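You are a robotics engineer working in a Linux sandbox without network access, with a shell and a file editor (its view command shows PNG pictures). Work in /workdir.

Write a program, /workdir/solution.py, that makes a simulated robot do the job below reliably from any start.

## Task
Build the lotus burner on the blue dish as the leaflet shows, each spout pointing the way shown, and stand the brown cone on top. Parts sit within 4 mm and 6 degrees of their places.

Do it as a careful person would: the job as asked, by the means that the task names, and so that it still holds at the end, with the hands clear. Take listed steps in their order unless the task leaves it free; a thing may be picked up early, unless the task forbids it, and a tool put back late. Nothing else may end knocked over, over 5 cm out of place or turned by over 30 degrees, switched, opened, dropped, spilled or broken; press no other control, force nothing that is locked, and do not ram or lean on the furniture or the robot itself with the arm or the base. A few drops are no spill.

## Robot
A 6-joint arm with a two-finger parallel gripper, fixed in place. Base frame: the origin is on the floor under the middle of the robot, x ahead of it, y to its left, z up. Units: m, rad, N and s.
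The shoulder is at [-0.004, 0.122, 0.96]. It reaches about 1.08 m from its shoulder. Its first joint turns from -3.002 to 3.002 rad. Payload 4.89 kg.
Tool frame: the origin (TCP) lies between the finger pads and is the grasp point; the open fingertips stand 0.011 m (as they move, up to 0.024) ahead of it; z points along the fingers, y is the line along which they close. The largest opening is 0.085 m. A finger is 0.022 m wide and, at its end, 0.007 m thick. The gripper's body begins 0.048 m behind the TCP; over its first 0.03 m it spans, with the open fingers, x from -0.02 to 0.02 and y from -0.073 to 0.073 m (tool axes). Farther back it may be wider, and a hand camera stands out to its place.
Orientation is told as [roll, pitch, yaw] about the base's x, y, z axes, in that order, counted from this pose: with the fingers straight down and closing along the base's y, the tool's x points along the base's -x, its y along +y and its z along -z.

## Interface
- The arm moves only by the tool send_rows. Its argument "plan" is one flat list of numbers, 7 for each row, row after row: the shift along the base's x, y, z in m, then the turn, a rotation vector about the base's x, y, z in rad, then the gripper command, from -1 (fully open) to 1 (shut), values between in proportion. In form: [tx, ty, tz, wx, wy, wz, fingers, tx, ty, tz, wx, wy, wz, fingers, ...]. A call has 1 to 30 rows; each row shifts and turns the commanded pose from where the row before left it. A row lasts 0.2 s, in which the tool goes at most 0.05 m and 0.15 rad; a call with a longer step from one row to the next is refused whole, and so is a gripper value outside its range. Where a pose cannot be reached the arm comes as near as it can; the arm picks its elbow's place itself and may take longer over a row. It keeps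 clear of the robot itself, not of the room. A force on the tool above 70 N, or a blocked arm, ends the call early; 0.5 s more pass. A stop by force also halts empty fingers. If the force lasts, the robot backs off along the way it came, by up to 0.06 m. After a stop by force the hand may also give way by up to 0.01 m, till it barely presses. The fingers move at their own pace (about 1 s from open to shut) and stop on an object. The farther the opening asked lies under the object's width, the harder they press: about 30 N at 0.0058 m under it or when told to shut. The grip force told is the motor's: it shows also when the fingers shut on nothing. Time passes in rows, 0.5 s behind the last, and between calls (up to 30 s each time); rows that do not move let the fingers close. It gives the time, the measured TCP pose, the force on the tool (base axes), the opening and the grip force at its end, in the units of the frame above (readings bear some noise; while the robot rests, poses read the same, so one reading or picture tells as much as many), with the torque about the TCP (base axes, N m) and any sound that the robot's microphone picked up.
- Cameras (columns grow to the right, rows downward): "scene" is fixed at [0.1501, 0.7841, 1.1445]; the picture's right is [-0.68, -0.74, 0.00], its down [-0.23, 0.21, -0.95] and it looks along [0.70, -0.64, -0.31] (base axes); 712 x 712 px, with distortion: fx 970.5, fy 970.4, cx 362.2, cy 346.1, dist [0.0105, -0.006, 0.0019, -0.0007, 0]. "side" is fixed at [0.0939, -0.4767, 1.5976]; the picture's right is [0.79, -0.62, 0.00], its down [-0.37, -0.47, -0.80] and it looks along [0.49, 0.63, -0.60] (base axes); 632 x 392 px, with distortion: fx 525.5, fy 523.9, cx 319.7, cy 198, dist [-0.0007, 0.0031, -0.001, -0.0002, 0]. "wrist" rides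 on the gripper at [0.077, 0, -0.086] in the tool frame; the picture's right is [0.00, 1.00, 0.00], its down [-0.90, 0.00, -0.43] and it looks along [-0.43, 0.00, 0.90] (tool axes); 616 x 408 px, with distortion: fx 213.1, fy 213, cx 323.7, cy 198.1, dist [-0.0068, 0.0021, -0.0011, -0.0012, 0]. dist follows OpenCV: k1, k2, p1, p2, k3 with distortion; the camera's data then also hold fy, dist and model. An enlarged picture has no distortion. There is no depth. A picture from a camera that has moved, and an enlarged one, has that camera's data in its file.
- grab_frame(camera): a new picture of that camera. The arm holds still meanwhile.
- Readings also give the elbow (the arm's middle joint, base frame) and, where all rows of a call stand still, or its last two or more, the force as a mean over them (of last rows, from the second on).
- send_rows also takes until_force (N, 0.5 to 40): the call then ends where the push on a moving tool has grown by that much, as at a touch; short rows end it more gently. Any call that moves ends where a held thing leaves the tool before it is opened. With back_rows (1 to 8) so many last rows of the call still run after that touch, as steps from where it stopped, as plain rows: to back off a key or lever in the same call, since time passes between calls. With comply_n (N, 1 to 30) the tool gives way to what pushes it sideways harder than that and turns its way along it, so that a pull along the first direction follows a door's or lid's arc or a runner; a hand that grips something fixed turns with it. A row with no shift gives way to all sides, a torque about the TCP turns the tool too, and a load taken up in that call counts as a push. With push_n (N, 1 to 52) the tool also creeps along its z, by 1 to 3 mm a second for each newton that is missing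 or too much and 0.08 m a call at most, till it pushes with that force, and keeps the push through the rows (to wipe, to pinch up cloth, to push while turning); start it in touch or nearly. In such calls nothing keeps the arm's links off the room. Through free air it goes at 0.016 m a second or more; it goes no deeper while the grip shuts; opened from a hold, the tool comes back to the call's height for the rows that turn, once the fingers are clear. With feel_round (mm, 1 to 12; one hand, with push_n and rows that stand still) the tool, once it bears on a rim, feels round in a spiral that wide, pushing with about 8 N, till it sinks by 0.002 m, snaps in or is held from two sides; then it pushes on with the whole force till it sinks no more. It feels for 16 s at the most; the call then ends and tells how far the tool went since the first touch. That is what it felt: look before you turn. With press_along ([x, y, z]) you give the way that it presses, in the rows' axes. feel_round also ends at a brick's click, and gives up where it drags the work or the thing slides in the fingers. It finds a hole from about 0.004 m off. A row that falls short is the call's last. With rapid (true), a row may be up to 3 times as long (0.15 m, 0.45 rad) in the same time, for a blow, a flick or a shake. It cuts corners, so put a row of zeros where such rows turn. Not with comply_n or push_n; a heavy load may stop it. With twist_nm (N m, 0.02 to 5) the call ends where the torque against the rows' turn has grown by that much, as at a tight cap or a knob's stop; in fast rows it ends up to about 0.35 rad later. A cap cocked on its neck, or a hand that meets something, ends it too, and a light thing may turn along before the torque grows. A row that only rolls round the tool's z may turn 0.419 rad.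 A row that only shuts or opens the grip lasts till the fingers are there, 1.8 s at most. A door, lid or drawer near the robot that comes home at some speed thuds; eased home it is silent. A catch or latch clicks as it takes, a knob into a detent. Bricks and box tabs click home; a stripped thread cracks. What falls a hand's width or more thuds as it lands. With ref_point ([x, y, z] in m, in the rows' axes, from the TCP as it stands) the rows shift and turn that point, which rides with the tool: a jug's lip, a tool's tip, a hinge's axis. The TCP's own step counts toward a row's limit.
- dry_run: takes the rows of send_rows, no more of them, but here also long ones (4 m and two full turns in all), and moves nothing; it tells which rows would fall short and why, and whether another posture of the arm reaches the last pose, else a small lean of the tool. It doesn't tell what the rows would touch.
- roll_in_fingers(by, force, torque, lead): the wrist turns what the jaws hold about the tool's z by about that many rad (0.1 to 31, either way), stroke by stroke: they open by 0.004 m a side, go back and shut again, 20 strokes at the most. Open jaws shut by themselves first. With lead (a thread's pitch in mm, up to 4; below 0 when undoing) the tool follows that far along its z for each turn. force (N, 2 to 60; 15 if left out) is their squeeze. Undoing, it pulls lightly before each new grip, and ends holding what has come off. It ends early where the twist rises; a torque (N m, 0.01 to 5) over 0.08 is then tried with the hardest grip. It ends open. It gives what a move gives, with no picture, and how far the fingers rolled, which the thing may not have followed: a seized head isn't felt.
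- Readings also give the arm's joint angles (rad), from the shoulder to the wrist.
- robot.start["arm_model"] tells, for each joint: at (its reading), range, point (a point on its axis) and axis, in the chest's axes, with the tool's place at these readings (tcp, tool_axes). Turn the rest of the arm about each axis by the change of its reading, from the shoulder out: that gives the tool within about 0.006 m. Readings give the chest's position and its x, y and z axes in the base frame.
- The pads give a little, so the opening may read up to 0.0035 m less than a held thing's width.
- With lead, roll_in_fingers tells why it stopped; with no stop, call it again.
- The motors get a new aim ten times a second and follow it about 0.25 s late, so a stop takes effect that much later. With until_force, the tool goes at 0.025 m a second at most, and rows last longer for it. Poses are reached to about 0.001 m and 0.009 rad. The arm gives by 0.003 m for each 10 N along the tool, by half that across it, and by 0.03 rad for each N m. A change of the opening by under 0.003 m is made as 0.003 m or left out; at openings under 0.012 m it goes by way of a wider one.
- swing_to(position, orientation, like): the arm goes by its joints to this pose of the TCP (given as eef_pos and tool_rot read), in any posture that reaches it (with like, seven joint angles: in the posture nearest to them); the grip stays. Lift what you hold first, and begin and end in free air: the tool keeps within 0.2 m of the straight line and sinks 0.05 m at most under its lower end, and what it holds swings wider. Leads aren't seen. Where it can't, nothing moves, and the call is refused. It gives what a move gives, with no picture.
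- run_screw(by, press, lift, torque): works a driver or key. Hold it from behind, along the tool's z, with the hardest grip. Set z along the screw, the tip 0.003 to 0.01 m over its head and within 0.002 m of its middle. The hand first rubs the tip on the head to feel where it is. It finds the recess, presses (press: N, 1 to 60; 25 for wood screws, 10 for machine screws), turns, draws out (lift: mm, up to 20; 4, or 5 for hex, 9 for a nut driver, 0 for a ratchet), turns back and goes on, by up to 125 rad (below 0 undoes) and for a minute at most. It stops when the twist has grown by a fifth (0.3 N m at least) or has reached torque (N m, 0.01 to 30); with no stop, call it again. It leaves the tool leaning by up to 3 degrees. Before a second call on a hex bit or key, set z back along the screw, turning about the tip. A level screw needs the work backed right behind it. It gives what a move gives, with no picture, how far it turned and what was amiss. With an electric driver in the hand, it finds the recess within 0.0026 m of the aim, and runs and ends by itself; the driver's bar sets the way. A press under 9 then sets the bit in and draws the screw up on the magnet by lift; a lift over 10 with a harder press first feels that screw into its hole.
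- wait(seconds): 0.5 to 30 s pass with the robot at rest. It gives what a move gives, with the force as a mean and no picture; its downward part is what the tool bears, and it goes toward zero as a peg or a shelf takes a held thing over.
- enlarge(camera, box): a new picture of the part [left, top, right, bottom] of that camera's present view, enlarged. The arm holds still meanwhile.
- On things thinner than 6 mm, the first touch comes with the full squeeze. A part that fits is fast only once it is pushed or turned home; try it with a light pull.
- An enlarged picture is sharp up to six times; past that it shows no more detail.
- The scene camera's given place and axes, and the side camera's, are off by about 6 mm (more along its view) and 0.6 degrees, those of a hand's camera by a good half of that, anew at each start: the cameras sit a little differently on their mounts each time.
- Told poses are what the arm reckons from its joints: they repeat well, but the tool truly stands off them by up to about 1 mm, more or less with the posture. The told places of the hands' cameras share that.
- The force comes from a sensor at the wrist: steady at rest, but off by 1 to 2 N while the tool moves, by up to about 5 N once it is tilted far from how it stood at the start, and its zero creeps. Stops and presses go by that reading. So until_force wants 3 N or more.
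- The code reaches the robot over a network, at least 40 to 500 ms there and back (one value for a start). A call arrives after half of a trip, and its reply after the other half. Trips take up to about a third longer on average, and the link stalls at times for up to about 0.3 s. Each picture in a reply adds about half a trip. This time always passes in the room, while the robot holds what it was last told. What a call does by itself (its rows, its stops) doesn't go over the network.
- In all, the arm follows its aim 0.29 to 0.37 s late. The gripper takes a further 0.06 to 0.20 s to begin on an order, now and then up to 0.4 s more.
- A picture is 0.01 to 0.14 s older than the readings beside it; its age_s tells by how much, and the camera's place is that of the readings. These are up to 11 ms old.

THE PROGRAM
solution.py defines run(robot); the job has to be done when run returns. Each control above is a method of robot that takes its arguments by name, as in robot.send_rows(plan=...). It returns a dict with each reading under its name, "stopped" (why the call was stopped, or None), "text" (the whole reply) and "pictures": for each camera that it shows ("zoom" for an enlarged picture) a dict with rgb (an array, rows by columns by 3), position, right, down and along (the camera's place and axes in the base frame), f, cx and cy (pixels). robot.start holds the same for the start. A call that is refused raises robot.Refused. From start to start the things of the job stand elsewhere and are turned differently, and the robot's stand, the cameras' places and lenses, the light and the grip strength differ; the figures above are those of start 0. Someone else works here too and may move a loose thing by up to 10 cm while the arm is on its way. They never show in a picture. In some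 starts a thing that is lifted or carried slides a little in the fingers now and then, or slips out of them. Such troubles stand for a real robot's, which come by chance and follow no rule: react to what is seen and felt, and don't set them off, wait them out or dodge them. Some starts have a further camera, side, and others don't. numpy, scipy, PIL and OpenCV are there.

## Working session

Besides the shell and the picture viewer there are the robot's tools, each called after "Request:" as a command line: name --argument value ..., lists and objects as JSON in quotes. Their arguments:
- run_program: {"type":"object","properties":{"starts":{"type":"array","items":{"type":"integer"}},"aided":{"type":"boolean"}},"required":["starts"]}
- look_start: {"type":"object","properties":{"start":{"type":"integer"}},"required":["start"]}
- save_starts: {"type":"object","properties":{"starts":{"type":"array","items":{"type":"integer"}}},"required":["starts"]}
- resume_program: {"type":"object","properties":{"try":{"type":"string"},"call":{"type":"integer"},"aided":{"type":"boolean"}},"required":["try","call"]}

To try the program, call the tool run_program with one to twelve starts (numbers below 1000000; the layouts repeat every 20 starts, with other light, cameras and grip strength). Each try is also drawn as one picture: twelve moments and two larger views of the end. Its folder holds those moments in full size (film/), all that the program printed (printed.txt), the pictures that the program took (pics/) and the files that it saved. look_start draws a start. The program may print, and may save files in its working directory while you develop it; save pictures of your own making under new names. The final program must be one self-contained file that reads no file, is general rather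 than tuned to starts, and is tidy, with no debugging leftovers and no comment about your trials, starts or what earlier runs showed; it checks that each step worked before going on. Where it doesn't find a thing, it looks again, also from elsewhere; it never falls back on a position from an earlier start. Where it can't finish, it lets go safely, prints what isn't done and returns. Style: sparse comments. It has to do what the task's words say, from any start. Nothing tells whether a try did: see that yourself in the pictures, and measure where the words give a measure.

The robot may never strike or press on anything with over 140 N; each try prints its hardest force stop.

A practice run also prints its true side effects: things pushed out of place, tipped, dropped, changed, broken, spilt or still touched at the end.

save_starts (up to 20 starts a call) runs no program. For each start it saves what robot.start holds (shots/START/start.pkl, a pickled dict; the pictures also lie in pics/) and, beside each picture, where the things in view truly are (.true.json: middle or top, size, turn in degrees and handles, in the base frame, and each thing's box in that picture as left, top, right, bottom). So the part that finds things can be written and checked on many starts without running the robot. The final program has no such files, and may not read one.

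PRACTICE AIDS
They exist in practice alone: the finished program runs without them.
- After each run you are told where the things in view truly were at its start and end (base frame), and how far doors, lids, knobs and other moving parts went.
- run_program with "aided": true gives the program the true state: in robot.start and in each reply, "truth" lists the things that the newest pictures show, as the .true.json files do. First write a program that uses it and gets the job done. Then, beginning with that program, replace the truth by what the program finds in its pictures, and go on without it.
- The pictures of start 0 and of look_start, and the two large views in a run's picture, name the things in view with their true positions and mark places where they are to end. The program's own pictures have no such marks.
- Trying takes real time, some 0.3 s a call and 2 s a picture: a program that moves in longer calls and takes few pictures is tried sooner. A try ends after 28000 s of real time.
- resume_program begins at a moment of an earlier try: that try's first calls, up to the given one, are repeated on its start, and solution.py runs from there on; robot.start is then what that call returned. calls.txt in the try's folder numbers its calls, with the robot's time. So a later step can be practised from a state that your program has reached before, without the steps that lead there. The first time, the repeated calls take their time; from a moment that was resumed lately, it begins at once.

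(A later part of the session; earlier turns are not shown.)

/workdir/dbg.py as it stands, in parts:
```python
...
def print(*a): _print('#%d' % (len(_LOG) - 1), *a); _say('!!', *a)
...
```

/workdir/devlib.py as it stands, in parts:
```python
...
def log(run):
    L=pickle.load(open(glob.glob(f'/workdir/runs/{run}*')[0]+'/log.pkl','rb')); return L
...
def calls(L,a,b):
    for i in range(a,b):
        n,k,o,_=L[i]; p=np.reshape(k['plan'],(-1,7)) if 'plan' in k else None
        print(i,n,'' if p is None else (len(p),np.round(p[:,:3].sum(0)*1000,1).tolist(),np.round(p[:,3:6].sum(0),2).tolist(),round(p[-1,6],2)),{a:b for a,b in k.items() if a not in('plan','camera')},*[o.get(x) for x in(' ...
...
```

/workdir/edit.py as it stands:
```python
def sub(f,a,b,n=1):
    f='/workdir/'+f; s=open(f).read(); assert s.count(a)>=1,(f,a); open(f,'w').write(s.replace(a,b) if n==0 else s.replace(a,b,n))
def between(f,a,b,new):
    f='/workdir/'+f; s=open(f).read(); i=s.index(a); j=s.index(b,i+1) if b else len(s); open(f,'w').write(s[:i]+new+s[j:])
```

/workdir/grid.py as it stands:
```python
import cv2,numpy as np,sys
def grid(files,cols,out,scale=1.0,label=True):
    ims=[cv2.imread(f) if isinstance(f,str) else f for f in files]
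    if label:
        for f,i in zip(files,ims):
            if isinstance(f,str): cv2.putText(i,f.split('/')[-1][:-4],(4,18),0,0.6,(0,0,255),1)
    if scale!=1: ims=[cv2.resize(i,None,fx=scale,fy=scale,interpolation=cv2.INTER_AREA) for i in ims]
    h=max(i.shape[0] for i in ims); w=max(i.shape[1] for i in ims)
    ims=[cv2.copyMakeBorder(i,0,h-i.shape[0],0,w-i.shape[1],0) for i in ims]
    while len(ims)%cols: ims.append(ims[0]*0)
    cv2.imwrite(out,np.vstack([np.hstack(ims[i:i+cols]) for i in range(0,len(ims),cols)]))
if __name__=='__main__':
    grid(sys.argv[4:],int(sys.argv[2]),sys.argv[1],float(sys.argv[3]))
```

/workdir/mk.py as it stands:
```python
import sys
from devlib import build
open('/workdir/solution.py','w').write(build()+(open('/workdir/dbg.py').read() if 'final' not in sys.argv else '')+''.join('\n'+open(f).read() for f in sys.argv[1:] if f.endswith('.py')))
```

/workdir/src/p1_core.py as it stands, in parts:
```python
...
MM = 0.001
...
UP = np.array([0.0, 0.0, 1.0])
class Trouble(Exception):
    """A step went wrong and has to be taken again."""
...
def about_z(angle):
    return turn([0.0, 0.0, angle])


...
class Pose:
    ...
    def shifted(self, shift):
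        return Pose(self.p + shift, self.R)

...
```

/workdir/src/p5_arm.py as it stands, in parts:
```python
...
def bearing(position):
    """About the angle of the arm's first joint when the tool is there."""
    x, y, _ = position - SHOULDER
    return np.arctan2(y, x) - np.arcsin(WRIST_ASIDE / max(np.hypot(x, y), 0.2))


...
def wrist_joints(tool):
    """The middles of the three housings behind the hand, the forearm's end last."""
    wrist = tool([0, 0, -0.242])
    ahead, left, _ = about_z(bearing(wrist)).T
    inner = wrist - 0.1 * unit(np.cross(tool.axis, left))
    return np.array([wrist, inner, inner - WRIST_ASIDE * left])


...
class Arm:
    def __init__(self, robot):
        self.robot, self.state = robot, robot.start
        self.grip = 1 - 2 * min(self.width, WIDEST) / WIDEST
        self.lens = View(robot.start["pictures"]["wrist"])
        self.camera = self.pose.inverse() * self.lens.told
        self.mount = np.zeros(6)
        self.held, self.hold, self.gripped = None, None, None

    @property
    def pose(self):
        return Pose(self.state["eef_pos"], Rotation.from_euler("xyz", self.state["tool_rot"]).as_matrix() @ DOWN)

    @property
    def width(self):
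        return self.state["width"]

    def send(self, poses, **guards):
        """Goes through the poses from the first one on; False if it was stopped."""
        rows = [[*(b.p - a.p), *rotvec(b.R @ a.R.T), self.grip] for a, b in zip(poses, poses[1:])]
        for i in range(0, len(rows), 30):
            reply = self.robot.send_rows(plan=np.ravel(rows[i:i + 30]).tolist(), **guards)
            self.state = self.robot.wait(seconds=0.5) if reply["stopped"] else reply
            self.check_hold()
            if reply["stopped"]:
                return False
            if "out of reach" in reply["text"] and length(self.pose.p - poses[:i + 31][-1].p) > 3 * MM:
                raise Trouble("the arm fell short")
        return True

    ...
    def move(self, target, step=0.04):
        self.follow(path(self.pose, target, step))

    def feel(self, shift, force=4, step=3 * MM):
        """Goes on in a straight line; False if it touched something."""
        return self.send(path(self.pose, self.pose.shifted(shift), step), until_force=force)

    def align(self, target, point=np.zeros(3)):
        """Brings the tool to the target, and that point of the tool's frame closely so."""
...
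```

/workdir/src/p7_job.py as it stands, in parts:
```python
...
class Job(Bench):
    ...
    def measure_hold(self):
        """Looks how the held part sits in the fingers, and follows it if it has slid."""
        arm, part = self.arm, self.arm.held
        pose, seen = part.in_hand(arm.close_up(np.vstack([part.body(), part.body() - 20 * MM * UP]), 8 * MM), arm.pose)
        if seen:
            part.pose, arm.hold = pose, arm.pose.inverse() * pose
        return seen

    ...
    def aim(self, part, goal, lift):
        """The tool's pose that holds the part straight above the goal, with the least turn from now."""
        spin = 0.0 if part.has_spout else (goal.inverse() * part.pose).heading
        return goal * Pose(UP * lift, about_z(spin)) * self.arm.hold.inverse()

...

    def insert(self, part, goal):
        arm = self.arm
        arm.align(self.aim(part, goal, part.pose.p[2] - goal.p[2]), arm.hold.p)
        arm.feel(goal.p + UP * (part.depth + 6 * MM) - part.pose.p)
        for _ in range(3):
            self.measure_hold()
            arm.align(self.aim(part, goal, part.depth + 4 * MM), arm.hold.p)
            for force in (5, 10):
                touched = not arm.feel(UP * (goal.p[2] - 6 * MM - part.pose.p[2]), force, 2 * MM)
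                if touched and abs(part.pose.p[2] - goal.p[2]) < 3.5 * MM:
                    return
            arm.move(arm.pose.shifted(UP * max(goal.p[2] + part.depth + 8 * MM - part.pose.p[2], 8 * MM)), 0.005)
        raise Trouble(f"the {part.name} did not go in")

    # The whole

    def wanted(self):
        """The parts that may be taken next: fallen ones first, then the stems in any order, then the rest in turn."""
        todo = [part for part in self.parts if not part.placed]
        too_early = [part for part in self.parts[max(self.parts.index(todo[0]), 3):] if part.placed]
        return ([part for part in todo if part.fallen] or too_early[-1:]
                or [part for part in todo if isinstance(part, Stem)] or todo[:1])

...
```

```bash
cd /workdir && grep -E "feel|dish" runs/019_start147/detail.txt runs/019_start145/detail.txt | cut -c15-150; python3 -c "
from devlib import *
L=log('019_start147')
calls(L,44,62)
print(L[47][2]['text'])
"
```

```text
147/detail.txt:#38   dish True 0.99 [ 0.02  0.03 -0.04]
147/detail.txt:#51   feel False [ 1.29  1.56 18.02] F [-1.0, 0.2, -0.2]
147/detail.txt:#53   feel False [ 1.02  0.89 17.21] F [-1.9, -1.9, 0.7]
147/detail.txt:#58   feel False [ 1.6   0.69 17.52] F [-0.9, 0.1, -0.2]
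147/detail.txt:#60   feel False [ 0.93  0.32 16.82] F [-2.9, -1.7, 1.2]
147/detail.txt:#65   feel False [ 1.37  0.33 16.53] F [-1.0, -0.2, 0.4]
147/detail.txt:#67   feel False [ 0.77  0.2  15.82] F [-3.4, -2.3, 0.1]
147/detail.txt:#74   feel False [-140.03   45.16   -9.28] F [-0.8, 0.5, -0.2]
147/detail.txt:#97   dish True 0.98 [-0.21 -0.   -0.01]
147/detail.txt:#108   feel False [ 1.45  0.94 18.29] F [-1.1, -0.5, 0.2]
147/detail.txt:#110   feel False [ 1.28  0.77 18.1 ] F [-2.1, -1.7, 0.8]
147/detail.txt:#115   feel False [ 1.42  0.68 17.65] F [-1.8, -1.9, 1.3]
147/detail.txt:#117   feel False [1.11 0.44 0.05] F [-0.8, 0.1, 0.1]
147/detail.txt:#139   dish True 0.97 [-0.06  0.37  0.02]
147/detail.txt:#150   feel False [ 1.37  0.13 16.86] F [-1.2, 0.9, 0.1]
147/detail.txt:#152   feel False [ 1.07 -0.22  0.06] F [-1.1, 0.4, -0.2]
147/detail.txt:#172   dish True 0.97 [-0.14  0.03  0.03]
147/detail.txt:#183   feel False [-1.2  -0.02 -0.01] F [-0.4, 0.9, 0.8]
147/detail.txt:#206   dish True 0.97 [-0.15  0.25  0.01]
147/detail.txt:#217   feel False [ 0.59  0.7  -0.4 ] F [-0.9, -0.2, 0.8]
147/detail.txt:#241   dish True 0.98 [ 0.31 -0.05 -0.01]
147/detail.txt:#254   feel False [-0.71  0.85 -0.12] F [-0.5, 0.1, -0.1]
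147/detail.txt:#274   dish True 0.98 [-0.22  0.29 -0.02]
147/detail.txt:#284   feel False [ 2.28  0.26 -0.54] F [-0.5, -0.4, 0.5]
147/detail.txt:#311   dish True 0.98 [ 0.13 -0.08 -0.  ]
147/detail.txt:#321   feel False [ 2.13 -0.63  1.79] F [-0.4, 0.0, 0.8]
147/detail.txt:#327   dish True 1.0 [-0.05 -0.11  0.03]
145/detail.txt:#40   dish True 0.97 [-0.14 -0.1   0.01]
145/detail.txt:#50   feel False [-1.19 -0.19 13.5 ] F [1.9, 2.6, 0.1]
145/detail.txt:#52   feel False [-0.95 -0.74 -0.3 ] F [0.5, -0.4, 0.4]
145/detail.txt:#73   dish True 0.97 [ 0.58 -0.56  0.03]
145/detail.txt:#88   feel False [ 0.89  1.37 17.66] F [-0.6, -1.0, 0.4]
145/detail.txt:#90   feel False [0.43 0.53 0.06] F [-1.4, -2.1, 0.8]
145/detail.txt:#113   dish True 0.96 [-0.42  0.39  0.25]
145/detail.txt:#125   feel False [-0.75  0.69  0.36] F [1.0, 0.0, 0.5]
145/detail.txt:#145   dish True 0.97 [0.11 0.36 0.01]
145/detail.txt:#161   feel False [ 0.96 -0.13 -0.21] F [-0.1, 0.7, 1.0]
145/detail.txt:#181   dish True 0.97 [-0.19 -0.03 -0.01]
145/detail.txt:#194   feel False [-1.2  -0.88  0.13] F [0.5, 0.3, 0.9]
145/detail.txt:#217   dish True 0.95 [ 0.4  -0.02 -0.01]
145/detail.txt:#227   feel False [ 0.72 -1.65 -0.67] F [0.3, 0.5, 1.0]
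145/detail.txt:#250   dish True 0.97 [-0.24  0.24  0.06]
145/detail.txt:#260   feel False [-1.8   2.06  6.69] F [0.3, 0.6, 1.1]
145/detail.txt:#262   feel False [-1.35  1.32  1.69] F [-0.5, -0.1, 1.8]
145/detail.txt:#268   dish True 0.99 [-0.23 -0.02 -0.04]
44 send_rows (12, [-1.6, -1.4, -33.8], [0.0, -0.0, -0.0], np.float64(1.0)) {'until_force': 4} 87.1 [0.7866, 0.2789, 0.8234] [-0.5, 0.0, 0.0] 0.012 39.6 None
45 enlarge  {'box': [309, 183, 369, 273]} None
46 send_rows (1, [0.1, 1.0, -1.9], [0.0, 0.0, 0.0], np.float64(1.0)) {} 89.1 [0.7865, 0.2807, 0.8215] [-0.4, 0.3, -0.6] 0.012 39.5 None
47 send_rows (1, [0.1, -0.5, -0.0], [0.0, -0.0, -0.0], np.float64(1.0)) {} 90.4 [0.7867, 0.279, 0.8213] [-0.4, 0.1, -0.5] 0.012 39.7 None
48 send_rows (1, [-0.0, 0.5, 0.1], [0.0, -0.0, -0.0], np.float64(1.0)) {} 91.6 [0.7867, 0.2791, 0.8212] [-0.7, 0.2, -0.3] 0.012 39.8 None
49 send_rows (1, [-0.0, 0.5, 0.2], [0.0, -0.0, -0.0], np.float64(1.0)) {} 92.8 [0.7865, 0.2805, 0.8215] [-0.3, 0.1, -0.3] 0.012 39.5 None
50 send_rows (16, [0.0, 0.0, -30.0], [0.0, 0.0, 0.0], np.float64(1.0)) {'until_force': 5} 95.1 [0.7864, 0.2804, 0.8155] [-0.9, 0.1, -0.2] 0.012 40.1 stopped in row 6: the force on the tool changed by as much as was asked; the commanded pose now lies on the row's line, as far along as the tool got
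51 wait  {'seconds': 0.5} 96.5 [0.7865, 0.2804, 0.8155] [-1.0, 0.2, -0.2] 0.012 39.5 None
52 send_rows (13, [0.0, 0.0, -24.0], [0.0, 0.0, 0.0], np.float64(1.0)) {'until_force': 10} 98.5 [0.7862, 0.2797, 0.8142] [-2.4, -1.9, 1.4] 0.012 39.6 stopped in row 5: the force on the tool changed by as much as was asked; the commanded pose now lies on the row's line, as far along as the tool got
53 wait  {'seconds': 0.5} 99.9 [0.7864, 0.2799, 0.8147] [-1.9, -1.9, 0.7] 0.012 39.9 None
54 send_rows (3, [0.0, 0.0, 10.8], [0.0, 0.0, 0.0], np.float64(1.0)) {} 101.6 [0.7863, 0.2804, 0.8251] [-0.2, 0.0, -1.0] 0.012 40.1 None
55 enlarge  {'box': [307, 183, 367, 272]} None
56 send_rows (1, [0.9, -0.4, -3.4], [0.0, 0.0, -0.0], np.float64(1.0)) {} 103.7 [0.7874, 0.2797, 0.8216] [-0.6, 0.5, 0.0] 0.012 39.5 None
57 send_rows (15, [0.0, 0.0, -29.9], [0.0, 0.0, 0.0], np.float64(1.0)) {'until_force': 5} 105.9 [0.7874, 0.2796, 0.8152] [-1.4, -0.2, 0.0] 0.012 39.8 stopped in row 6: the force on the tool changed by as much as was asked; the commanded pose now lies on the row's line, as far along as the tool got
58 wait  {'seconds': 0.5} 107.3 [0.7873, 0.2796, 0.8152] [-0.9, 0.1, -0.2] 0.012 39.6 None
59 send_rows (12, [0.0, 0.0, -23.5], [0.0, 0.0, 0.0], np.float64(1.0)) {'until_force': 10} 109.2 [0.7868, 0.2793, 0.8144] [-3.1, -1.3, 1.0] 0.012 40.7 stopped in row 4: the force on the tool changed by as much as was asked; the commanded pose now lies on the row's line, as far along as the tool got
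60 wait  {'seconds': 0.5} 110.6 [0.7868, 0.2794, 0.8145] [-2.9, -1.7, 1.2] 0.012 40.1 None
61 send_rows (3, [0.0, 0.0, 11.2], [0.0, 0.0, 0.0], np.float64(1.0)) {} 112.3 [0.7874, 0.2804, 0.8249] [-0.7, 0.6, -0.8] 0.012 39.6 None
time_s: 90.4
eef_pos: [0.7867, 0.279, 0.8213]
tool_rot: [-0.002, 0.002, 1.712]
contact_force: [-0.4, 0.1, -0.5]
torque: [-0.01, -0.05, 0.01]
width: 0.012
gripper_force: 39.7
joint angles: [0.194, 0.845, 0.0, 1.201, 2.047, 1.573, -1.517]
elbow: [0.3699, 0.068, 1.242]
joints allow a turn about the tool's z of: [4.538, -1.396]
chest position: [-0.0001, -0.0, 0.9602]
chest axes: [[1.0, 0.0, 0.0], [0.0, 1.0, 0.0], [0.0, 0.0, 1.0]]
```

```bash
cd /workdir && python3 - <<'E'
from edit import *
sub('src/p5_arm.py','''    def send(self, poses''','''    @property
    def force(self):
        return np.array(self.state["contact_force"])

    def send(self, poses''')
between('src/p7_job.py','    def insert(self, part, goal):','    # The whole','''    def insert(self, part, goal):
        """Where the part catches at the mouth, the push from the side tells which way the hole lies."""
        arm = self.arm
        arm.align(self.aim(part, goal, part.pose.p[2] - goal.p[2]), arm.hold.p)
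        arm.feel(goal.p + UP * (part.depth + 6 * MM) - part.pose.p)
        for _ in range(3):
            self.measure_hold()
            arm.align(self.aim(part, goal, part.depth + 4 * MM), arm.hold.p)
            free = arm.force
            for force in (5, 10):
                touched = not arm.feel(UP * (goal.p[2] - 6 * MM - part.pose.p[2]), force, 2 * MM)
                if touched and abs(part.pose.p[2] - goal.p[2]) < 3.5 * MM:
                    return
            goal = goal.shifted(np.clip((arm.force - free) / 3, -1, 1) * [MM, MM, 0])
            arm.move(arm.pose.shifted(UP * max(goal.p[2] + part.depth + 8 * MM - part.pose.p[2], 8 * MM)), 0.005)
        raise Trouble(f"the {part.name} did not go in")

''')
sub('src/p5_arm.py','''    ahead, left, _ = about_z(bearing(wrist)).T''','''    left = about_z(bearing(wrist))[:, 1]''')
E
python3 mk.py
```

```text
(no output)
```

Request:
run_program --starts '[149,150,151,152,153,154,155,156,160,161,162,163]' --aided true

```text
start 149: the program ran to its end; ended at 393 s after 263 calls; force stops 0; side effects: none; picture: runs/020_start149/film.png
truly, at the start (base frame, m): short brass stem middle [0.656, 0.39, 0.763], turned -163.0 degrees; green leaf bowl middle [0.67, 0.184, 0.755], turned 99.0 degrees; medium brass stem middle [0.781, 0.42, 0.781], turned 90.0 degrees; yellow leaf bowl middle [0.698, 0.09, 0.755], turned -172.0 degrees; long brass stem middle [0.826, 0.42, 0.799], turned 90.0 degrees; pink leaf bowl middle [0.792, 0.085, 0.755], turned -169.0 degrees; brown smoke-fall cone middle [0.661, 0.428, 0.761], turned 2.0 degrees; blue pond dish middle [0.816, 0.255, 0.754], turned -90.0 degrees; sampler box lid flap middle [0.791, -0.118, 0.741], turned to 0.0 degrees (shut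 90.0, open 0.0); sampler box left lid wing middle [0.69, -0.216, 0.741], turned to 0.0 degrees (shut 90.0, open 0.0)
truly, at the end (base frame, m): short brass stem middle [0.806, 0.251, 0.772], turned -162.0 degrees; green leaf bowl middle [0.801, 0.253, 0.796], turned 162.0 degrees; medium brass stem middle [0.845, 0.225, 0.79], turned 90.0 degrees; yellow leaf bowl middle [0.84, 0.228, 0.832], turned 147.0 degrees; long brass stem middle [0.85, 0.272, 0.808], turned 91.0 degrees; pink leaf bowl middle [0.85, 0.266, 0.868], turned -96.0 degrees; brown smoke-fall cone middle [0.85, 0.272, 0.892], turned 2.0 degrees; blue pond dish middle [0.816, 0.255, 0.754], turned -90.0 degrees; burner leaflet middle [1.032, 0.225, 0.873], turned -91.0 degrees
truly, parts that move: sampler box lid flap turns from 90 (shut) to 0 (open) degrees: 0 at the start, 0 to 0 on the way, 0 at the end; sampler box left lid wing turns from 90 (shut) to 0 (open) degrees: 0 at the start, 0 to 0 on the way, 0 at the end; sampler box lid turns from 90 (shut) to 0 (open) degrees: 0 at the start, 0 to 0 on the way, 0 at the end; sampler box right lid wing turns from 90 (shut) to 0 (open) degrees: 0 at the start, 0 to 0 on the way, 0 at the end; sampler box back wall turns from 90 (shut) to 0 (open) degrees: -0 at the start, -0 to -0 on the way, -0 at the end; sampler box left back ear turns from 90 (shut) to 0 (open) degrees: 0 at the start, 0 to 0 on the way, 0 at the end; sampler box right back ear turns from 90 (shut) to 0 (open) degrees: 0 at the start, 0 to 0 on the way, 0 at the end
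#263 The burner is built.
#263 TRUE sho 0.0, med 0.0, lon 0.0, gre 0.7/-0, yel 0.3/1, pin 0.6/0, bro 0.0
#263 cpu 37 calls 264

start 150: the program ran to its end; ended at 486 s after 290 calls; force stops 0; side effects: none; picture: runs/020_start150/film.png
truly, at the start (base frame, m): short brass stem middle [0.604, 0.214, 0.763], turned 78.0 degrees; green leaf bowl middle [0.826, 0.068, 0.755], turned 11.0 degrees; medium brass stem middle [0.718, 0.479, 0.781], turned 95.0 degrees; yellow leaf bowl middle [0.697, 0.115, 0.755], turned -61.0 degrees; long brass stem middle [0.762, 0.483, 0.799], turned 95.0 degrees; pink leaf bowl middle [0.833, 0.153, 0.755], turned -120.0 degrees; brown smoke-fall cone middle [0.658, 0.272, 0.761], turned -168.0 degrees; blue pond dish middle [0.768, 0.318, 0.754], turned -85.0 degrees
truly, at the end (base frame, m): short brass stem middle [0.758, 0.313, 0.772], turned 77.0 degrees; green leaf bowl middle [0.753, 0.314, 0.796], turned 168.0 degrees; medium brass stem middle [0.8, 0.29, 0.79], turned 96.0 degrees; yellow leaf bowl middle [0.795, 0.293, 0.832], turned 152.0 degrees; long brass stem middle [0.8, 0.338, 0.808], turned 96.0 degrees; pink leaf bowl middle [0.8, 0.332, 0.868], turned -91.0 degrees; brown smoke-fall cone middle [0.8, 0.338, 0.892], turned -167.0 degrees; blue pond dish middle [0.768, 0.318, 0.754], turned -85.0 degrees; burner leaflet middle [0.971, 0.276, 0.873], turned -84.0 degrees
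truly, parts that move: sampler box lid flap turns from 90 (shut) to 0 (open) degrees: 0 at the start, 0 to 0 on the way, 0 at the end; sampler box left lid wing turns from 90 (shut) to 0 (open) degrees: 0 at the start, 0 to 0 on the way, 0 at the end; sampler box lid turns from 90 (shut) to 0 (open) degrees: 0 at the start, 0 to 0 on the way, 0 at the end; sampler box right lid wing turns from 90 (shut) to 0 (open) degrees: 0 at the start, 0 to 0 on the way, 0 at the end; sampler box left back ear turns from 90 (shut) to 0 (open) degrees: 0 at the start, 0 to 0 on the way, 0 at the end; sampler box back wall turns from 90 (shut) to 0 (open) degrees: -0 at the start, -0 to -0 on the way, -0 at the end; sampler box right back ear turns from 90 (shut) to 0 (open) degrees: 0 at the start, 0 to 0 on the way, 0 at the end
#192 the pink bowl is not where it was
#216 found pink bowl 0 true 0 q 0.89 [-0.9  0.  -0.6
#290 The burner is built.
#290 TRUE sho 0.4, med 0.8, lon 0.4, gre 0.7/1, yel 0.9/1, pin 0.3/0, bro 0.4
#290 cpu 42 calls 291

start 151: the program ran to its end; ended at 369 s after 262 calls; force stops 0; side effects: none; picture: runs/020_start151/film.png
truly, at the start (base frame, m): short brass stem middle [0.582, 0.134, 0.763], turned -53.0 degrees; green leaf bowl middle [0.648, 0.037, 0.755], turned 62.0 degrees; medium brass stem middle [0.69, 0.352, 0.781], turned 90.0 degrees; yellow leaf bowl middle [0.712, -0.075, 0.755], turned -84.0 degrees; long brass stem middle [0.735, 0.352, 0.799], turned 90.0 degrees; pink leaf bowl middle [0.609, 0.313, 0.755], turned -172.0 degrees; brown smoke-fall cone middle [0.561, 0.186, 0.761], turned -150.0 degrees; sampler box lid flap middle [0.703, -0.186, 0.741], turned to 0.0 degrees (shut 90.0, open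 0.0); blue pond dish middle [0.726, 0.187, 0.754], turned -90.0 degrees; sampler box left lid wing middle [0.602, -0.285, 0.741], turned to 0.0 degrees (shut 90.0, open 0.0); sampler box lid middle [0.703, -0.288, 0.741], turned to 0.0 degrees (shut 90.0, open 0.0)
truly, at the end (base frame, m): short brass stem middle [0.716, 0.183, 0.772], turned -53.0 degrees; green leaf bowl middle [0.711, 0.184, 0.796], turned 162.0 degrees; medium brass stem middle [0.756, 0.157, 0.79], turned 95.0 degrees; yellow leaf bowl middle [0.751, 0.16, 0.832], turned 147.0 degrees; long brass stem middle [0.76, 0.204, 0.808], turned 91.0 degrees; pink leaf bowl middle [0.76, 0.199, 0.868], turned -96.0 degrees; brown smoke-fall cone middle [0.761, 0.205, 0.892], turned -150.0 degrees; blue pond dish middle [0.726, 0.187, 0.754], turned -90.0 degrees; burner leaflet middle [0.937, 0.181, 0.873], turned -90.0 degrees
truly, parts that move: sampler box lid flap turns from 90 (shut) to 0 (open) degrees: 0 at the start, 0 to 0 on the way, 0 at the end; sampler box left lid wing turns from 90 (shut) to 0 (open) degrees: 0 at the start, 0 to 0 on the way, 0 at the end; sampler box lid turns from 90 (shut) to 0 (open) degrees: 0 at the start, 0 to 0 on the way, 0 at the end; sampler box right lid wing turns from 90 (shut) to 0 (open) degrees: 0 at the start, 0 to 0 on the way, 0 at the end; sampler box back wall turns from 90 (shut) to 0 (open) degrees: -0 at the start, -0 to -0 on the way, -0 at the end; sampler box left back ear turns from 90 (shut) to 0 (open) degrees: 0 at the start, 0 to 0 on the way, 0 at the end; sampler box right back ear turns from 90 (shut) to 0 (open) degrees: 0 at the start, 0 to 0 on the way, 0 at the end
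#262 The burner is built.
#262 TRUE sho 0.0, med 1.0, lon 0.0, gre 1.1/-0, yel 1.0/1, pin 1.2/0, bro 1.4
#262 cpu 36 calls 263

start 152: the program ran to its end; ended at 388 s after 268 calls; force stops 0; side effects: none; picture: runs/020_start152/film.png
truly, at the start (base frame, m): short brass stem middle [0.739, 0.33, 0.763], turned 142.0 degrees; green leaf bowl middle [0.584, -0.02, 0.755], turned 41.0 degrees; medium brass stem middle [0.671, 0.375, 0.781], turned 90.0 degrees; yellow leaf bowl middle [0.741, 0.042, 0.755], turned -87.0 degrees; long brass stem middle [0.716, 0.375, 0.799], turned 90.0 degrees; pink leaf bowl middle [0.553, 0.293, 0.755], turned -2.0 degrees; brown smoke-fall cone middle [0.642, 0.331, 0.761], turned 93.0 degrees; blue pond dish middle [0.705, 0.21, 0.754], turned -90.0 degrees
truly, at the end (base frame, m): short brass stem middle [0.695, 0.206, 0.772], turned 141.0 degrees; green leaf bowl middle [0.69, 0.208, 0.796], turned 162.0 degrees; medium brass stem middle [0.734, 0.18, 0.79], turned 89.0 degrees; yellow leaf bowl middle [0.729, 0.183, 0.832], turned 146.0 degrees; long brass stem middle [0.739, 0.227, 0.808], turned 89.0 degrees; pink leaf bowl middle [0.739, 0.221, 0.868], turned -96.0 degrees; brown smoke-fall cone middle [0.739, 0.227, 0.892], turned 92.0 degrees; blue pond dish middle [0.705, 0.21, 0.754], turned -90.0 degrees; burner leaflet middle [0.907, 0.214, 0.873], turned -91.0 degrees
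truly, parts that move: sampler box lid flap turns from 90 (shut) to 0 (open) degrees: 0 at the start, 0 to 0 on the way, 0 at the end; sampler box lid turns from 90 (shut) to 0 (open) degrees: 0 at the start, 0 to 0 on the way, 0 at the end; sampler box left lid wing turns from 90 (shut) to 0 (open) degrees: 0 at the start, 0 to 0 on the way, 0 at the end; sampler box right lid wing turns from 90 (shut) to 0 (open) degrees: 0 at the start, 0 to 0 on the way, 0 at the end; sampler box back wall turns from 90 (shut) to 0 (open) degrees: -0 at the start, -0 to -0 on the way, -0 at the end; sampler box left back ear turns from 90 (shut) to 0 (open) degrees: 0 at the start, 0 to 0 on the way, 0 at the end; sampler box right back ear turns from 90 (shut) to 0 (open) degrees: 0 at the start, 0 to 0 on the way, 0 at the end
#268 The burner is built.
#268 TRUE sho 0.0, med 0.0, lon 0.0, gre 0.7/-0, yel 0.3/-0, pin 0.6/0, bro 0.0
#268 cpu 37 calls 269

start 153: the program ran to its end; ended at 418 s after 256 calls; force stops 0; side effects: none; picture: runs/020_start153/film.png
truly, at the start (base frame, m): short brass stem middle [0.649, 0.12, 0.763], turned -154.0 degrees; green leaf bowl middle [0.642, -0.179, 0.755], turned 57.0 degrees; medium brass stem middle [0.727, 0.256, 0.781], turned 88.0 degrees; yellow leaf bowl middle [0.616, 0.23, 0.755], turned -128.0 degrees; long brass stem middle [0.772, 0.254, 0.799], turned 88.0 degrees; pink leaf bowl middle [0.789, -0.097, 0.755], turned -113.0 degrees; brown smoke-fall cone middle [0.612, -0.011, 0.761], turned 62.0 degrees
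truly, at the end (base frame, m): short brass stem middle [0.745, 0.086, 0.772], turned -161.0 degrees; green leaf bowl middle [0.74, 0.088, 0.796], turned 160.0 degrees; medium brass stem middle [0.783, 0.059, 0.79], turned 89.0 degrees; yellow leaf bowl middle [0.779, 0.062, 0.832], turned 144.0 degrees; long brass stem middle [0.79, 0.106, 0.808], turned 86.0 degrees; pink leaf bowl middle [0.79, 0.1, 0.868], turned -97.0 degrees; brown smoke-fall cone middle [0.791, 0.106, 0.892], turned 59.0 degrees; blue pond dish middle [0.756, 0.09, 0.754], turned -92.0 degrees; burner leaflet middle [0.966, 0.082, 0.873], turned -92.0 degrees
truly, parts that move: sampler box lid flap turns from 90 (shut) to 0 (open) degrees: 0 at the start, 0 to 0 on the way, 0 at the end; sampler box lid turns from 90 (shut) to 0 (open) degrees: 0 at the start, 0 to 0 on the way, 0 at the end; sampler box left lid wing turns from 90 (shut) to 0 (open) degrees: 0 at the start, 0 to 0 on the way, 0 at the end; sampler box right lid wing turns from 90 (shut) to 0 (open) degrees: 0 at the start, 0 to 0 on the way, 0 at the end; sampler box back wall turns from 90 (shut) to 0 (open) degrees: -0 at the start, -0 to -0 on the way, -0 at the end; sampler box left back ear turns from 90 (shut) to 0 (open) degrees: 0 at the start, 0 to 0 on the way, 0 at the end; sampler box right back ear turns from 90 (shut) to 0 (open) degrees: 0 at the start, 0 to 0 on the way, 0 at the end; sampler box left side turns from 90 (shut) to 0 (open) degrees: 0 at the start, 0 to 0 on the way, 0 at the end
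#65 hold medium stem True [0.   0.33 3.58] [0. 0. 0.]
#133 hold green bowl True [-1.22  0.    2.4 ] [ 0.06 -3.39  0.08]
#202 hold pink bowl True [ 1.56 -0.13  0.78] [-0.26  2.91  0.23]
#256 The burner is built.
#256 TRUE sho 0.9, med 0.9, lon 0.6, gre 0.5/-0, yel 0.5/-0, pin 0.3/1, bro 0.5
#256 cpu 38 calls 257

start 154: the program ran to its end; ended at 410 s after 292 calls; force stops 0; side effects: none; picture: runs/020_start154/film.png
truly, at the start (base frame, m): short brass stem middle [0.493, 0.459, 0.763], turned 155.0 degrees; green leaf bowl middle [0.525, -0.004, 0.755], turned -26.0 degrees; medium brass stem middle [0.605, 0.433, 0.781], turned 95.0 degrees; yellow leaf bowl middle [0.795, 0.005, 0.755], turned -36.0 degrees; long brass stem middle [0.65, 0.437, 0.799], turned 95.0 degrees; pink leaf bowl middle [0.615, 0.118, 0.755], turned 120.0 degrees; brown smoke-fall cone middle [0.531, 0.17, 0.761], turned 166.0 degrees; sampler box lid flap middle [0.662, -0.102, 0.741], turned to 0.0 degrees (shut 90.0, open 0.0); sampler box left lid wing middle [0.57, -0.209, 0.741], turned to 0.0 degrees (shut 90.0, open 0.0); sampler box lid middle [0.671, -0.203, 0.741], turned to 0.0 degrees (shut 90.0, open 0.0); sampler box right lid wing middle [0.772, -0.191, 0.741], turned to 0.0 degrees (shut 90.0, open 0.0); blue pond dish middle [0.655, 0.272, 0.754], turned -85.0 degrees; sampler box left back ear middle [0.57, -0.319, 0.741], turned to 0.0 degrees (shut 90.0, open 0.0); sampler box back wall middle [0.681, -0.308, 0.741], turned to -0.0 degrees (shut 90.0, open 0.0)
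truly, at the end (base frame, m): short brass stem middle [0.645, 0.267, 0.772], turned 154.0 degrees; green leaf bowl middle [0.64, 0.268, 0.796], turned 167.0 degrees; medium brass stem middle [0.686, 0.245, 0.79], turned 96.0 degrees; yellow leaf bowl middle [0.682, 0.247, 0.832], turned 151.0 degrees; long brass stem middle [0.687, 0.292, 0.808], turned 95.0 degrees; pink leaf bowl middle [0.687, 0.286, 0.868], turned -91.0 degrees; brown smoke-fall cone middle [0.688, 0.292, 0.892], turned 166.0 degrees; blue pond dish middle [0.655, 0.272, 0.754], turned -85.0 degrees; burner leaflet middle [0.852, 0.289, 0.873], turned -85.0 degrees
truly, parts that move: sampler box lid flap turns from 90 (shut) to 0 (open) degrees: 0 at the start, 0 to 0 on the way, 0 at the end; sampler box left lid wing turns from 90 (shut) to 0 (open) degrees: 0 at the start, 0 to 0 on the way, 0 at the end; sampler box lid turns from 90 (shut) to 0 (open) degrees: 0 at the start, 0 to 0 on the way, 0 at the end; sampler box right lid wing turns from 90 (shut) to 0 (open) degrees: 0 at the start, 0 to 0 on the way, 0 at the end; sampler box left back ear turns from 90 (shut) to 0 (open) degrees: 0 at the start, 0 to 0 on the way, 0 at the end; sampler box back wall turns from 90 (shut) to 0 (open) degrees: -0 at the start, -0 to -0 on the way, -0 at the end; sampler box right back ear turns from 90 (shut) to 0 (open) degrees: 0 at the start, 0 to 0 on the way, 0 at the end; sampler box left side turns from 90 (shut) to 0 (open) degrees: 0 at the start, 0 to 0 on the way, 0 at the end
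#292 The burner is built.
#292 TRUE sho 0.4, med 0.6, lon 0.4, gre 0.7/0, yel 0.9/-0, pin 0.3/0, bro 0.6
#292 cpu 37 calls 293

start 155: the program ran to its end; ended at 520 s after 297 calls; force stops 0; side effects: none; picture: runs/020_start155/film.png
truly, at the start (base frame, m): short brass stem middle [0.6, 0.082, 0.763], turned -170.0 degrees; green leaf bowl middle [0.501, 0.218, 0.755], turned -21.0 degrees; medium brass stem middle [0.617, 0.372, 0.781], turned 91.0 degrees; yellow leaf bowl middle [0.543, 0.008, 0.755], turned -58.0 degrees; long brass stem middle [0.662, 0.373, 0.799], turned 91.0 degrees; pink leaf bowl middle [0.634, -0.032, 0.755], turned -47.0 degrees; brown smoke-fall cone middle [0.64, 0.324, 0.761], turned 132.0 degrees; blue pond dish middle [0.656, 0.208, 0.754], turned -89.0 degrees
truly, at the end (base frame, m): short brass stem middle [0.646, 0.204, 0.772], turned -168.0 degrees; green leaf bowl middle [0.641, 0.205, 0.796], turned 164.0 degrees; medium brass stem middle [0.686, 0.178, 0.79], turned 94.0 degrees; yellow leaf bowl middle [0.681, 0.181, 0.832], turned 148.0 degrees; long brass stem middle [0.69, 0.226, 0.808], turned 94.0 degrees; pink leaf bowl middle [0.689, 0.22, 0.868], turned -94.0 degrees; brown smoke-fall cone middle [0.69, 0.225, 0.892], turned 133.0 degrees; blue pond dish middle [0.656, 0.208, 0.754], turned -89.0 degrees; burner leaflet middle [0.864, 0.213, 0.873], turned -89.0 degrees
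truly, parts that move: sampler box lid flap turns from 90 (shut) to 0 (open) degrees: 0 at the start, 0 to 0 on the way, 0 at the end; sampler box lid turns from 90 (shut) to 0 (open) degrees: 0 at the start, 0 to 0 on the way, 0 at the end; sampler box left lid wing turns from 90 (shut) to 0 (open) degrees: 0 at the start, 0 to 0 on the way, 0 at the end; sampler box right lid wing turns from 90 (shut) to 0 (open) degrees: 0 at the start, 0 to 0 on the way, 0 at the end; sampler box back wall turns from 90 (shut) to 0 (open) degrees: -0 at the start, -0 to -0 on the way, -0 at the end; sampler box left back ear turns from 90 (shut) to 0 (open) degrees: 0 at the start, 0 to 0 on the way, 0 at the end; sampler box right back ear turns from 90 (shut) to 0 (open) degrees: 0 at the start, 0 to 0 on the way, 0 at the end
#179 hold yellow bowl True [-2.72  0.31  4.6 ] [-0.4  -6.82  0.26]
#197 the pink bowl is not where it was
#223 found pink bowl 0 true 0 q 0.91 [-0.2  0.3 -0. 
#297 The burner is built.
#297 TRUE sho 0.2, med 0.7, lon 0.5, gre 0.9/1, yel 0.9/1, pin 0.4/1, bro 0.7
#297 cpu 44 calls 298

start 156: the program ran to its end; ended at 371 s after 264 calls; force stops 0; side effects: none; picture: runs/020_start156/film.png
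truly, at the start (base frame, m): short brass stem middle [0.506, 0.404, 0.763], turned 95.0 degrees; green leaf bowl middle [0.652, -0.011, 0.755], turned 106.0 degrees; medium brass stem middle [0.64, 0.408, 0.781], turned 93.0 degrees; yellow leaf bowl middle [0.615, 0.096, 0.755], turned -96.0 degrees; long brass stem middle [0.685, 0.41, 0.799], turned 93.0 degrees; pink leaf bowl middle [0.745, 0.101, 0.755], turned -109.0 degrees; brown smoke-fall cone middle [0.531, 0.353, 0.761], turned 17.0 degrees; sampler box lid flap middle [0.682, -0.129, 0.741], turned to 0.0 degrees (shut 90.0, open 0.0); blue pond dish middle [0.685, 0.245, 0.754], turned -87.0 degrees; sampler box left lid wing middle [0.587, -0.233, 0.741], turned to 0.0 degrees (shut 90.0, open 0.0)
truly, at the end (base frame, m): short brass stem middle [0.675, 0.241, 0.772], turned 93.0 degrees; green leaf bowl middle [0.669, 0.242, 0.796], turned 166.0 degrees; medium brass stem middle [0.715, 0.217, 0.79], turned 92.0 degrees; yellow leaf bowl middle [0.711, 0.22, 0.832], turned 150.0 degrees; long brass stem middle [0.717, 0.264, 0.808], turned 92.0 degrees; pink leaf bowl middle [0.717, 0.259, 0.868], turned -93.0 degrees; brown smoke-fall cone middle [0.718, 0.265, 0.892], turned 15.0 degrees; blue pond dish middle [0.685, 0.245, 0.754], turned -87.0 degrees; burner leaflet middle [0.894, 0.233, 0.873], turned -86.0 degrees
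truly, parts that move: sampler box lid flap turns from 90 (shut) to 0 (open) degrees: 0 at the start, 0 to 0 on the way, 0 at the end; sampler box left lid wing turns from 90 (shut) to 0 (open) degrees: 0 at the start, 0 to 0 on the way, 0 at the end; sampler box lid turns from 90 (shut) to 0 (open) degrees: 0 at the start, 0 to 0 on the way, 0 at the end; sampler box right lid wing turns from 90 (shut) to 0 (open) degrees: 0 at the start, 0 to 0 on the way, 0 at the end; sampler box back wall turns from 90 (shut) to 0 (open) degrees: -0 at the start, -0 to -0 on the way, -0 at the end; sampler box left back ear turns from 90 (shut) to 0 (open) degrees: 0 at the start, 0 to 0 on the way, 0 at the end; sampler box right back ear turns from 90 (shut) to 0 (open) degrees: 0 at the start, 0 to 0 on the way, 0 at the end
#210 hold pink bowl True [1.98 0.28 2.69] [-0.04  4.32 -0.28]
#264 The burner is built.
#264 TRUE sho 0.6, med 0.7, lon 1.1, gre 0.4/1, yel 0.7/1, pin 1.4/0, bro 1.2
#264 cpu 39 calls 265

start 160: the program ran to its end; ended at 469 s after 301 calls; force stops 0; side effects: none; picture: runs/020_start160/film.png
truly, at the start (base frame, m): short brass stem middle [0.741, 0.377, 0.763], turned -13.0 degrees; green leaf bowl middle [0.603, 0.093, 0.755], turned 48.0 degrees; medium brass stem middle [0.688, 0.421, 0.781], turned 91.0 degrees; yellow leaf bowl middle [0.776, 0.047, 0.755], turned 23.0 degrees; long brass stem middle [0.733, 0.422, 0.799], turned 91.0 degrees; pink leaf bowl middle [0.581, 0.299, 0.755], turned 59.0 degrees; brown smoke-fall cone middle [0.808, 0.447, 0.761], turned 93.0 degrees; blue pond dish middle [0.726, 0.256, 0.754], turned -89.0 degrees
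truly, at the end (base frame, m): short brass stem middle [0.716, 0.252, 0.772], turned -12.0 degrees; green leaf bowl middle [0.711, 0.253, 0.796], turned 163.0 degrees; medium brass stem middle [0.755, 0.227, 0.79], turned 93.0 degrees; yellow leaf bowl middle [0.75, 0.23, 0.832], turned 148.0 degrees; long brass stem middle [0.759, 0.274, 0.808], turned 93.0 degrees; pink leaf bowl middle [0.759, 0.269, 0.868], turned -95.0 degrees; brown smoke-fall cone middle [0.76, 0.274, 0.892], turned 93.0 degrees; blue pond dish middle [0.726, 0.256, 0.754], turned -89.0 degrees; burner leaflet middle [0.936, 0.26, 0.873], turned -89.0 degrees
truly, parts that move: sampler box lid flap turns from 90 (shut) to 0 (open) degrees: 0 at the start, 0 to 0 on the way, 0 at the end; sampler box lid turns from 90 (shut) to 0 (open) degrees: 0 at the start, 0 to 0 on the way, 0 at the end; sampler box left lid wing turns from 90 (shut) to 0 (open) degrees: 0 at the start, 0 to 0 on the way, 0 at the end; sampler box right lid wing turns from 90 (shut) to 0 (open) degrees: 0 at the start, 0 to 0 on the way, 0 at the end; sampler box back wall turns from 90 (shut) to 0 (open) degrees: -0 at the start, -0 to -0 on the way, -0 at the end; sampler box left back ear turns from 90 (shut) to 0 (open) degrees: 0 at the start, 0 to 0 on the way, 0 at the end; sampler box right back ear turns from 90 (shut) to 0 (open) degrees: 0 at the start, 0 to 0 on the way, 0 at the end
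#199 the pink bowl is not where it was
#225 found pink bowl 0 true 0 q 0.88 [0.3 0.1 0.2
#301 The burner is built.
#301 TRUE sho 0.2, med 0.7, lon 0.8, gre 0.9/0, yel 0.5/1, pin 1.4/0, bro 0.5
#301 cpu 45 calls 302

start 161: the program ran to its end; ended at 550 s after 285 calls; force stops 0; side effects: none; picture: runs/020_start161/film.png
truly, at the start (base frame, m): short brass stem middle [0.556, 0.368, 0.763], turned -69.0 degrees; green leaf bowl middle [0.551, 0.267, 0.755], turned 62.0 degrees; medium brass stem middle [0.644, 0.463, 0.781], turned 95.0 degrees; yellow leaf bowl middle [0.572, 0.05, 0.755], turned -30.0 degrees; long brass stem middle [0.688, 0.466, 0.799], turned 95.0 degrees; pink leaf bowl middle [0.735, 0.13, 0.755], turned 89.0 degrees; brown smoke-fall cone middle [0.629, 0.42, 0.761], turned -28.0 degrees
truly, at the end (base frame, m): short brass stem middle [0.682, 0.297, 0.772], turned -69.0 degrees; green leaf bowl middle [0.677, 0.298, 0.796], turned 167.0 degrees; medium brass stem middle [0.723, 0.274, 0.79], turned 95.0 degrees; yellow leaf bowl middle [0.718, 0.277, 0.832], turned 151.0 degrees; long brass stem middle [0.724, 0.321, 0.808], turned 95.0 degrees; pink leaf bowl middle [0.724, 0.316, 0.868], turned -92.0 degrees; brown smoke-fall cone middle [0.725, 0.321, 0.892], turned -28.0 degrees; blue pond dish middle [0.692, 0.301, 0.754], turned -85.0 degrees; burner leaflet middle [0.906, 0.28, 0.873], turned -84.0 degrees
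truly, parts that move: sampler box lid flap turns from 90 (shut) to 0 (open) degrees: 0 at the start, 0 to 0 on the way, 0 at the end; sampler box left lid wing turns from 90 (shut) to 0 (open) degrees: 0 at the start, 0 to 0 on the way, 0 at the end; sampler box lid turns from 90 (shut) to 0 (open) degrees: 0 at the start, 0 to 0 on the way, 0 at the end; sampler box right lid wing turns from 90 (shut) to 0 (open) degrees: 0 at the start, 0 to 0 on the way, 0 at the end; sampler box back wall turns from 90 (shut) to 0 (open) degrees: -0 at the start, -0 to -0 on the way, -0 at the end; sampler box left back ear turns from 90 (shut) to 0 (open) degrees: 0 at the start, 0 to 0 on the way, 0 at the end; sampler box right back ear turns from 90 (shut) to 0 (open) degrees: 0 at the start, 0 to 0 on the way, 0 at the end; sampler box left side turns from 90 (shut) to 0 (open) degrees: 0 at the start, 0 to 0 on the way, 0 at the end
#155 the yellow bowl is not where it was
#181 found yellow bowl 0 true 0 q 0.93 [ 0.4  1.2 -0.6
#285 The burner is built.
#285 TRUE sho 0.9, med 0.6, lon 0.4, gre 0.7/0, yel 0.5/-0, pin 1.1/-1, bro 0.6
#285 cpu 44 calls 286

start 162: the program ran to its end; ended at 467 s after 267 calls; force stops 0; side effects: none; picture: runs/020_start162/film.png
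truly, at the start (base frame, m): short brass stem middle [0.785, 0.338, 0.763], turned -92.0 degrees; green leaf bowl middle [0.655, 0.176, 0.755], turned -115.0 degrees; medium brass stem middle [0.759, 0.394, 0.781], turned 90.0 degrees; yellow leaf bowl middle [0.73, 0.07, 0.755], turned 70.0 degrees; long brass stem middle [0.804, 0.394, 0.799], turned 90.0 degrees; pink leaf bowl middle [0.655, 0.301, 0.755], turned -142.0 degrees; brown smoke-fall cone middle [0.747, 0.346, 0.761], turned 32.0 degrees; sampler box left lid wing middle [0.672, -0.243, 0.741], turned to 0.0 degrees (shut 90.0, open 0.0); sampler box lid flap middle [0.772, -0.144, 0.741], turned to 0.0 degrees (shut 90.0, open 0.0); sampler box lid middle [0.773, -0.245, 0.741], turned to 0.0 degrees (shut 90.0, open 0.0); sampler box left back ear middle [0.662, -0.352, 0.741], turned to 0.0 degrees (shut 90.0, open 0.0); sampler box back wall middle [0.773, -0.351, 0.741], turned to -0.0 degrees (shut 90.0, open 0.0); sampler box right lid wing middle [0.874, -0.241, 0.741], turned to 0.0 degrees (shut 90.0, open 0.0)
truly, at the end (base frame, m): short brass stem middle [0.785, 0.225, 0.772], turned -92.0 degrees; green leaf bowl middle [0.78, 0.227, 0.796], turned 163.0 degrees; medium brass stem middle [0.824, 0.2, 0.79], turned 105.0 degrees; yellow leaf bowl middle [0.819, 0.202, 0.832], turned 147.0 degrees; long brass stem middle [0.829, 0.247, 0.808], turned 91.0 degrees; pink leaf bowl middle [0.829, 0.241, 0.868], turned -96.0 degrees; brown smoke-fall cone middle [0.83, 0.247, 0.892], turned 39.0 degrees; blue pond dish middle [0.795, 0.229, 0.754], turned -90.0 degrees; burner leaflet middle [1.006, 0.231, 0.873], turned -90.0 degrees
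truly, parts that move: sampler box left lid wing turns from 90 (shut) to 0 (open) degrees: 0 at the start, 0 to 0 on the way, 0 at the end; sampler box lid flap turns from 90 (shut) to 0 (open) degrees: 0 at the start, 0 to 0 on the way, 0 at the end; sampler box lid turns from 90 (shut) to 0 (open) degrees: 0 at the start, 0 to 0 on the way, 0 at the end; sampler box left back ear turns from 90 (shut) to 0 (open) degrees: 0 at the start, 0 to 0 on the way, 0 at the end; sampler box back wall turns from 90 (shut) to 0 (open) degrees: -0 at the start, -0 to -0 on the way, -0 at the end; sampler box right lid wing turns from 90 (shut) to 0 (open) degrees: 0 at the start, 0 to 0 on the way, 0 at the end; sampler box right back ear turns from 90 (shut) to 0 (open) degrees: 0 at the start, 0 to 0 on the way, 0 at the end
#267 The burner is built.
#267 TRUE sho 0.0, med 1.0, lon 1.0, gre 0.7/1, yel 0.3/1, pin 1.2/0, bro 1.4
#267 cpu 36 calls 268

start 163: the program ran to its end; ended at 1536 s after 890 calls; force stops 0; side effects: none; picture: runs/020_start163/film.png
truly, at the start (base frame, m): short brass stem middle [0.711, 0.283, 0.763], turned 96.0 degrees; green leaf bowl middle [0.569, 0.011, 0.755], turned -38.0 degrees; medium brass stem middle [0.658, 0.336, 0.781], turned 93.0 degrees; yellow leaf bowl middle [0.653, -0.077, 0.755], turned -175.0 degrees; long brass stem middle [0.703, 0.338, 0.799], turned 93.0 degrees; pink leaf bowl middle [0.758, -0.087, 0.755], turned 180.0 degrees; brown smoke-fall cone middle [0.555, 0.242, 0.761], turned 61.0 degrees; blue pond dish middle [0.701, 0.173, 0.754], turned -87.0 degrees
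truly, at the end (base frame, m): short brass stem middle [0.691, 0.168, 0.772], turned 90.0 degrees; green leaf bowl middle [0.686, 0.17, 0.796], turned 165.0 degrees; medium brass stem middle [0.732, 0.144, 0.79], turned 90.0 degrees; yellow leaf bowl middle [0.727, 0.147, 0.832], turned 150.0 degrees; long brass stem middle [0.734, 0.191, 0.808], turned 90.0 degrees; pink leaf bowl middle [0.734, 0.186, 0.868], turned -94.0 degrees; brown smoke-fall cone middle [0.642, 0.264, 0.748], turned 144.0 degrees; blue pond dish middle [0.701, 0.173, 0.754], turned -87.0 degrees; burner leaflet middle [0.902, 0.188, 0.873], turned -88.0 degrees
truly, parts that move: sampler box lid flap turns from 90 (shut) to 0 (open) degrees: 0 at the start, 0 to 0 on the way, 0 at the end; sampler box lid turns from 90 (shut) to 0 (open) degrees: 0 at the start, 0 to 0 on the way, 0 at the end; sampler box left lid wing turns from 90 (shut) to 0 (open) degrees: 0 at the start, 0 to 0 on the way, 0 at the end; sampler box right lid wing turns from 90 (shut) to 0 (open) degrees: 0 at the start, 0 to 0 on the way, 0 at the end; sampler box back wall turns from 90 (shut) to 0 (open) degrees: -0 at the start, -0 to -0 on the way, -0 at the end; sampler box left back ear turns from 90 (shut) to 0 (open) degrees: 0 at the start, 0 to 0 on the way, 0 at the end; sampler box right back ear turns from 90 (shut) to 0 (open) degrees: 0 at the start, 0 to 0 on the way, 0 at the end; sampler box left side turns from 90 (shut) to 0 (open) degrees: 0 at the start, 0 to 0 on the way, 0 at the end
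0.99  0.23  1.77] [-0.02 -2.92 -0.12]
#177 hold green bowl True [-4.42 -0.05  3.56] [ 0.18 -5.1   0.05]
#222 the pink bowl is not where it was
#248 found pink bowl 0 true 0 q 0.9 [-0.6 -0.7  0.7
#265 hold pink bowl True [-0.46 -0.52  0.52] [0.01 0.17 3.07]
#270 hold pink bowl True [-0.16  0.76 -0.06] [-0.13 -0.75 -3.01]
#298 STOP stopped in row 7: the held thing left the tool; the commanded pose is now the measured one
#300 the brown cone slipped out of the fingers
#340 found brown cone 100 true 100 q 0.93 [-0.5 -0.9  0.1
#352 lifted brown cone tilt 100 true 99 vs truth [-6.4 -1.   2.9]  waist 18
#353 STOP stopped in row 17: the held thing left the tool; the commanded pose is now the measured one
#353 heard: thud
#355 the brown cone slipped out of the fingers
#395 found brown cone 101 true 100 q 0.37 [ 1.7 -0.7  0.4
#405 the brown cone lay cornered and has to be found anew
#433 found brown cone 101 true 99 q 0.78 [ 0.6 -0.4  1.2
#440 the brown cone lay cornered and has to be found anew
#468 found brown cone 102 true 99 q 0.73 [ 0.7 -0.6  1.4
#476 the brown cone lay cornered and has to be found anew
#504 found brown cone 99 true 99 q 0.74 [ 0.8 -0.3  1.3
#512 the brown cone lay cornered and has to be found anew
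#540 found brown cone 102 true 99 q 0.73 [ 0.8 -0.4  1.3
#547 the brown cone lay cornered and has to be found anew
#575 found brown cone 101 true 99 q 0.74 [ 1.  -0.4  1.3
#582 the brown cone lay cornered and has to be found anew
#610 found brown cone 100 true 99 q 0.79 [ 0.9 -0.1  1.1
#620 the brown cone lay cornered and has to be found anew
#648 found brown cone 99 true 99 q 0.76 [ 0.7 -0.4  1.3
#657 the brown cone lay cornered and has to be found anew
#685 found brown cone 101 true 99 q 0.75 [ 0.8 -0.5  1.3
#692 the brown cone lay cornered and has to be found anew
#720 found brown cone 99 true 99 q 0.75 [ 0.8 -0.5  1.3
#727 the brown cone lay cornered and has to be found anew
#755 found brown cone 100 true 99 q 0.79 [ 0.6 -0.4  1.2
#762 the brown cone lay cornered and has to be found anew
#790 found brown cone 101 true 99 q 0.75 [ 0.9 -0.5  1.2
#799 the brown cone lay cornered and has to be found anew
#827 found brown cone 98 true 99 q 0.75 [ 1.  -0.5  1.5
#840 the brown cone lay cornered and has to be found anew
#880 found brown cone 98 true 99 q 0.54 [1.  0.4 1.4
#886 the brown cone does not lie where it lay
#890 Not done: brown cone
#890 TRUE sho 0.5, med 0.7, lon 0.8, gre 0.6/-0, yel 0.9/1, pin 0.4/-1, bro 185.6 tilt 99
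#890 cpu 132 calls 891
```

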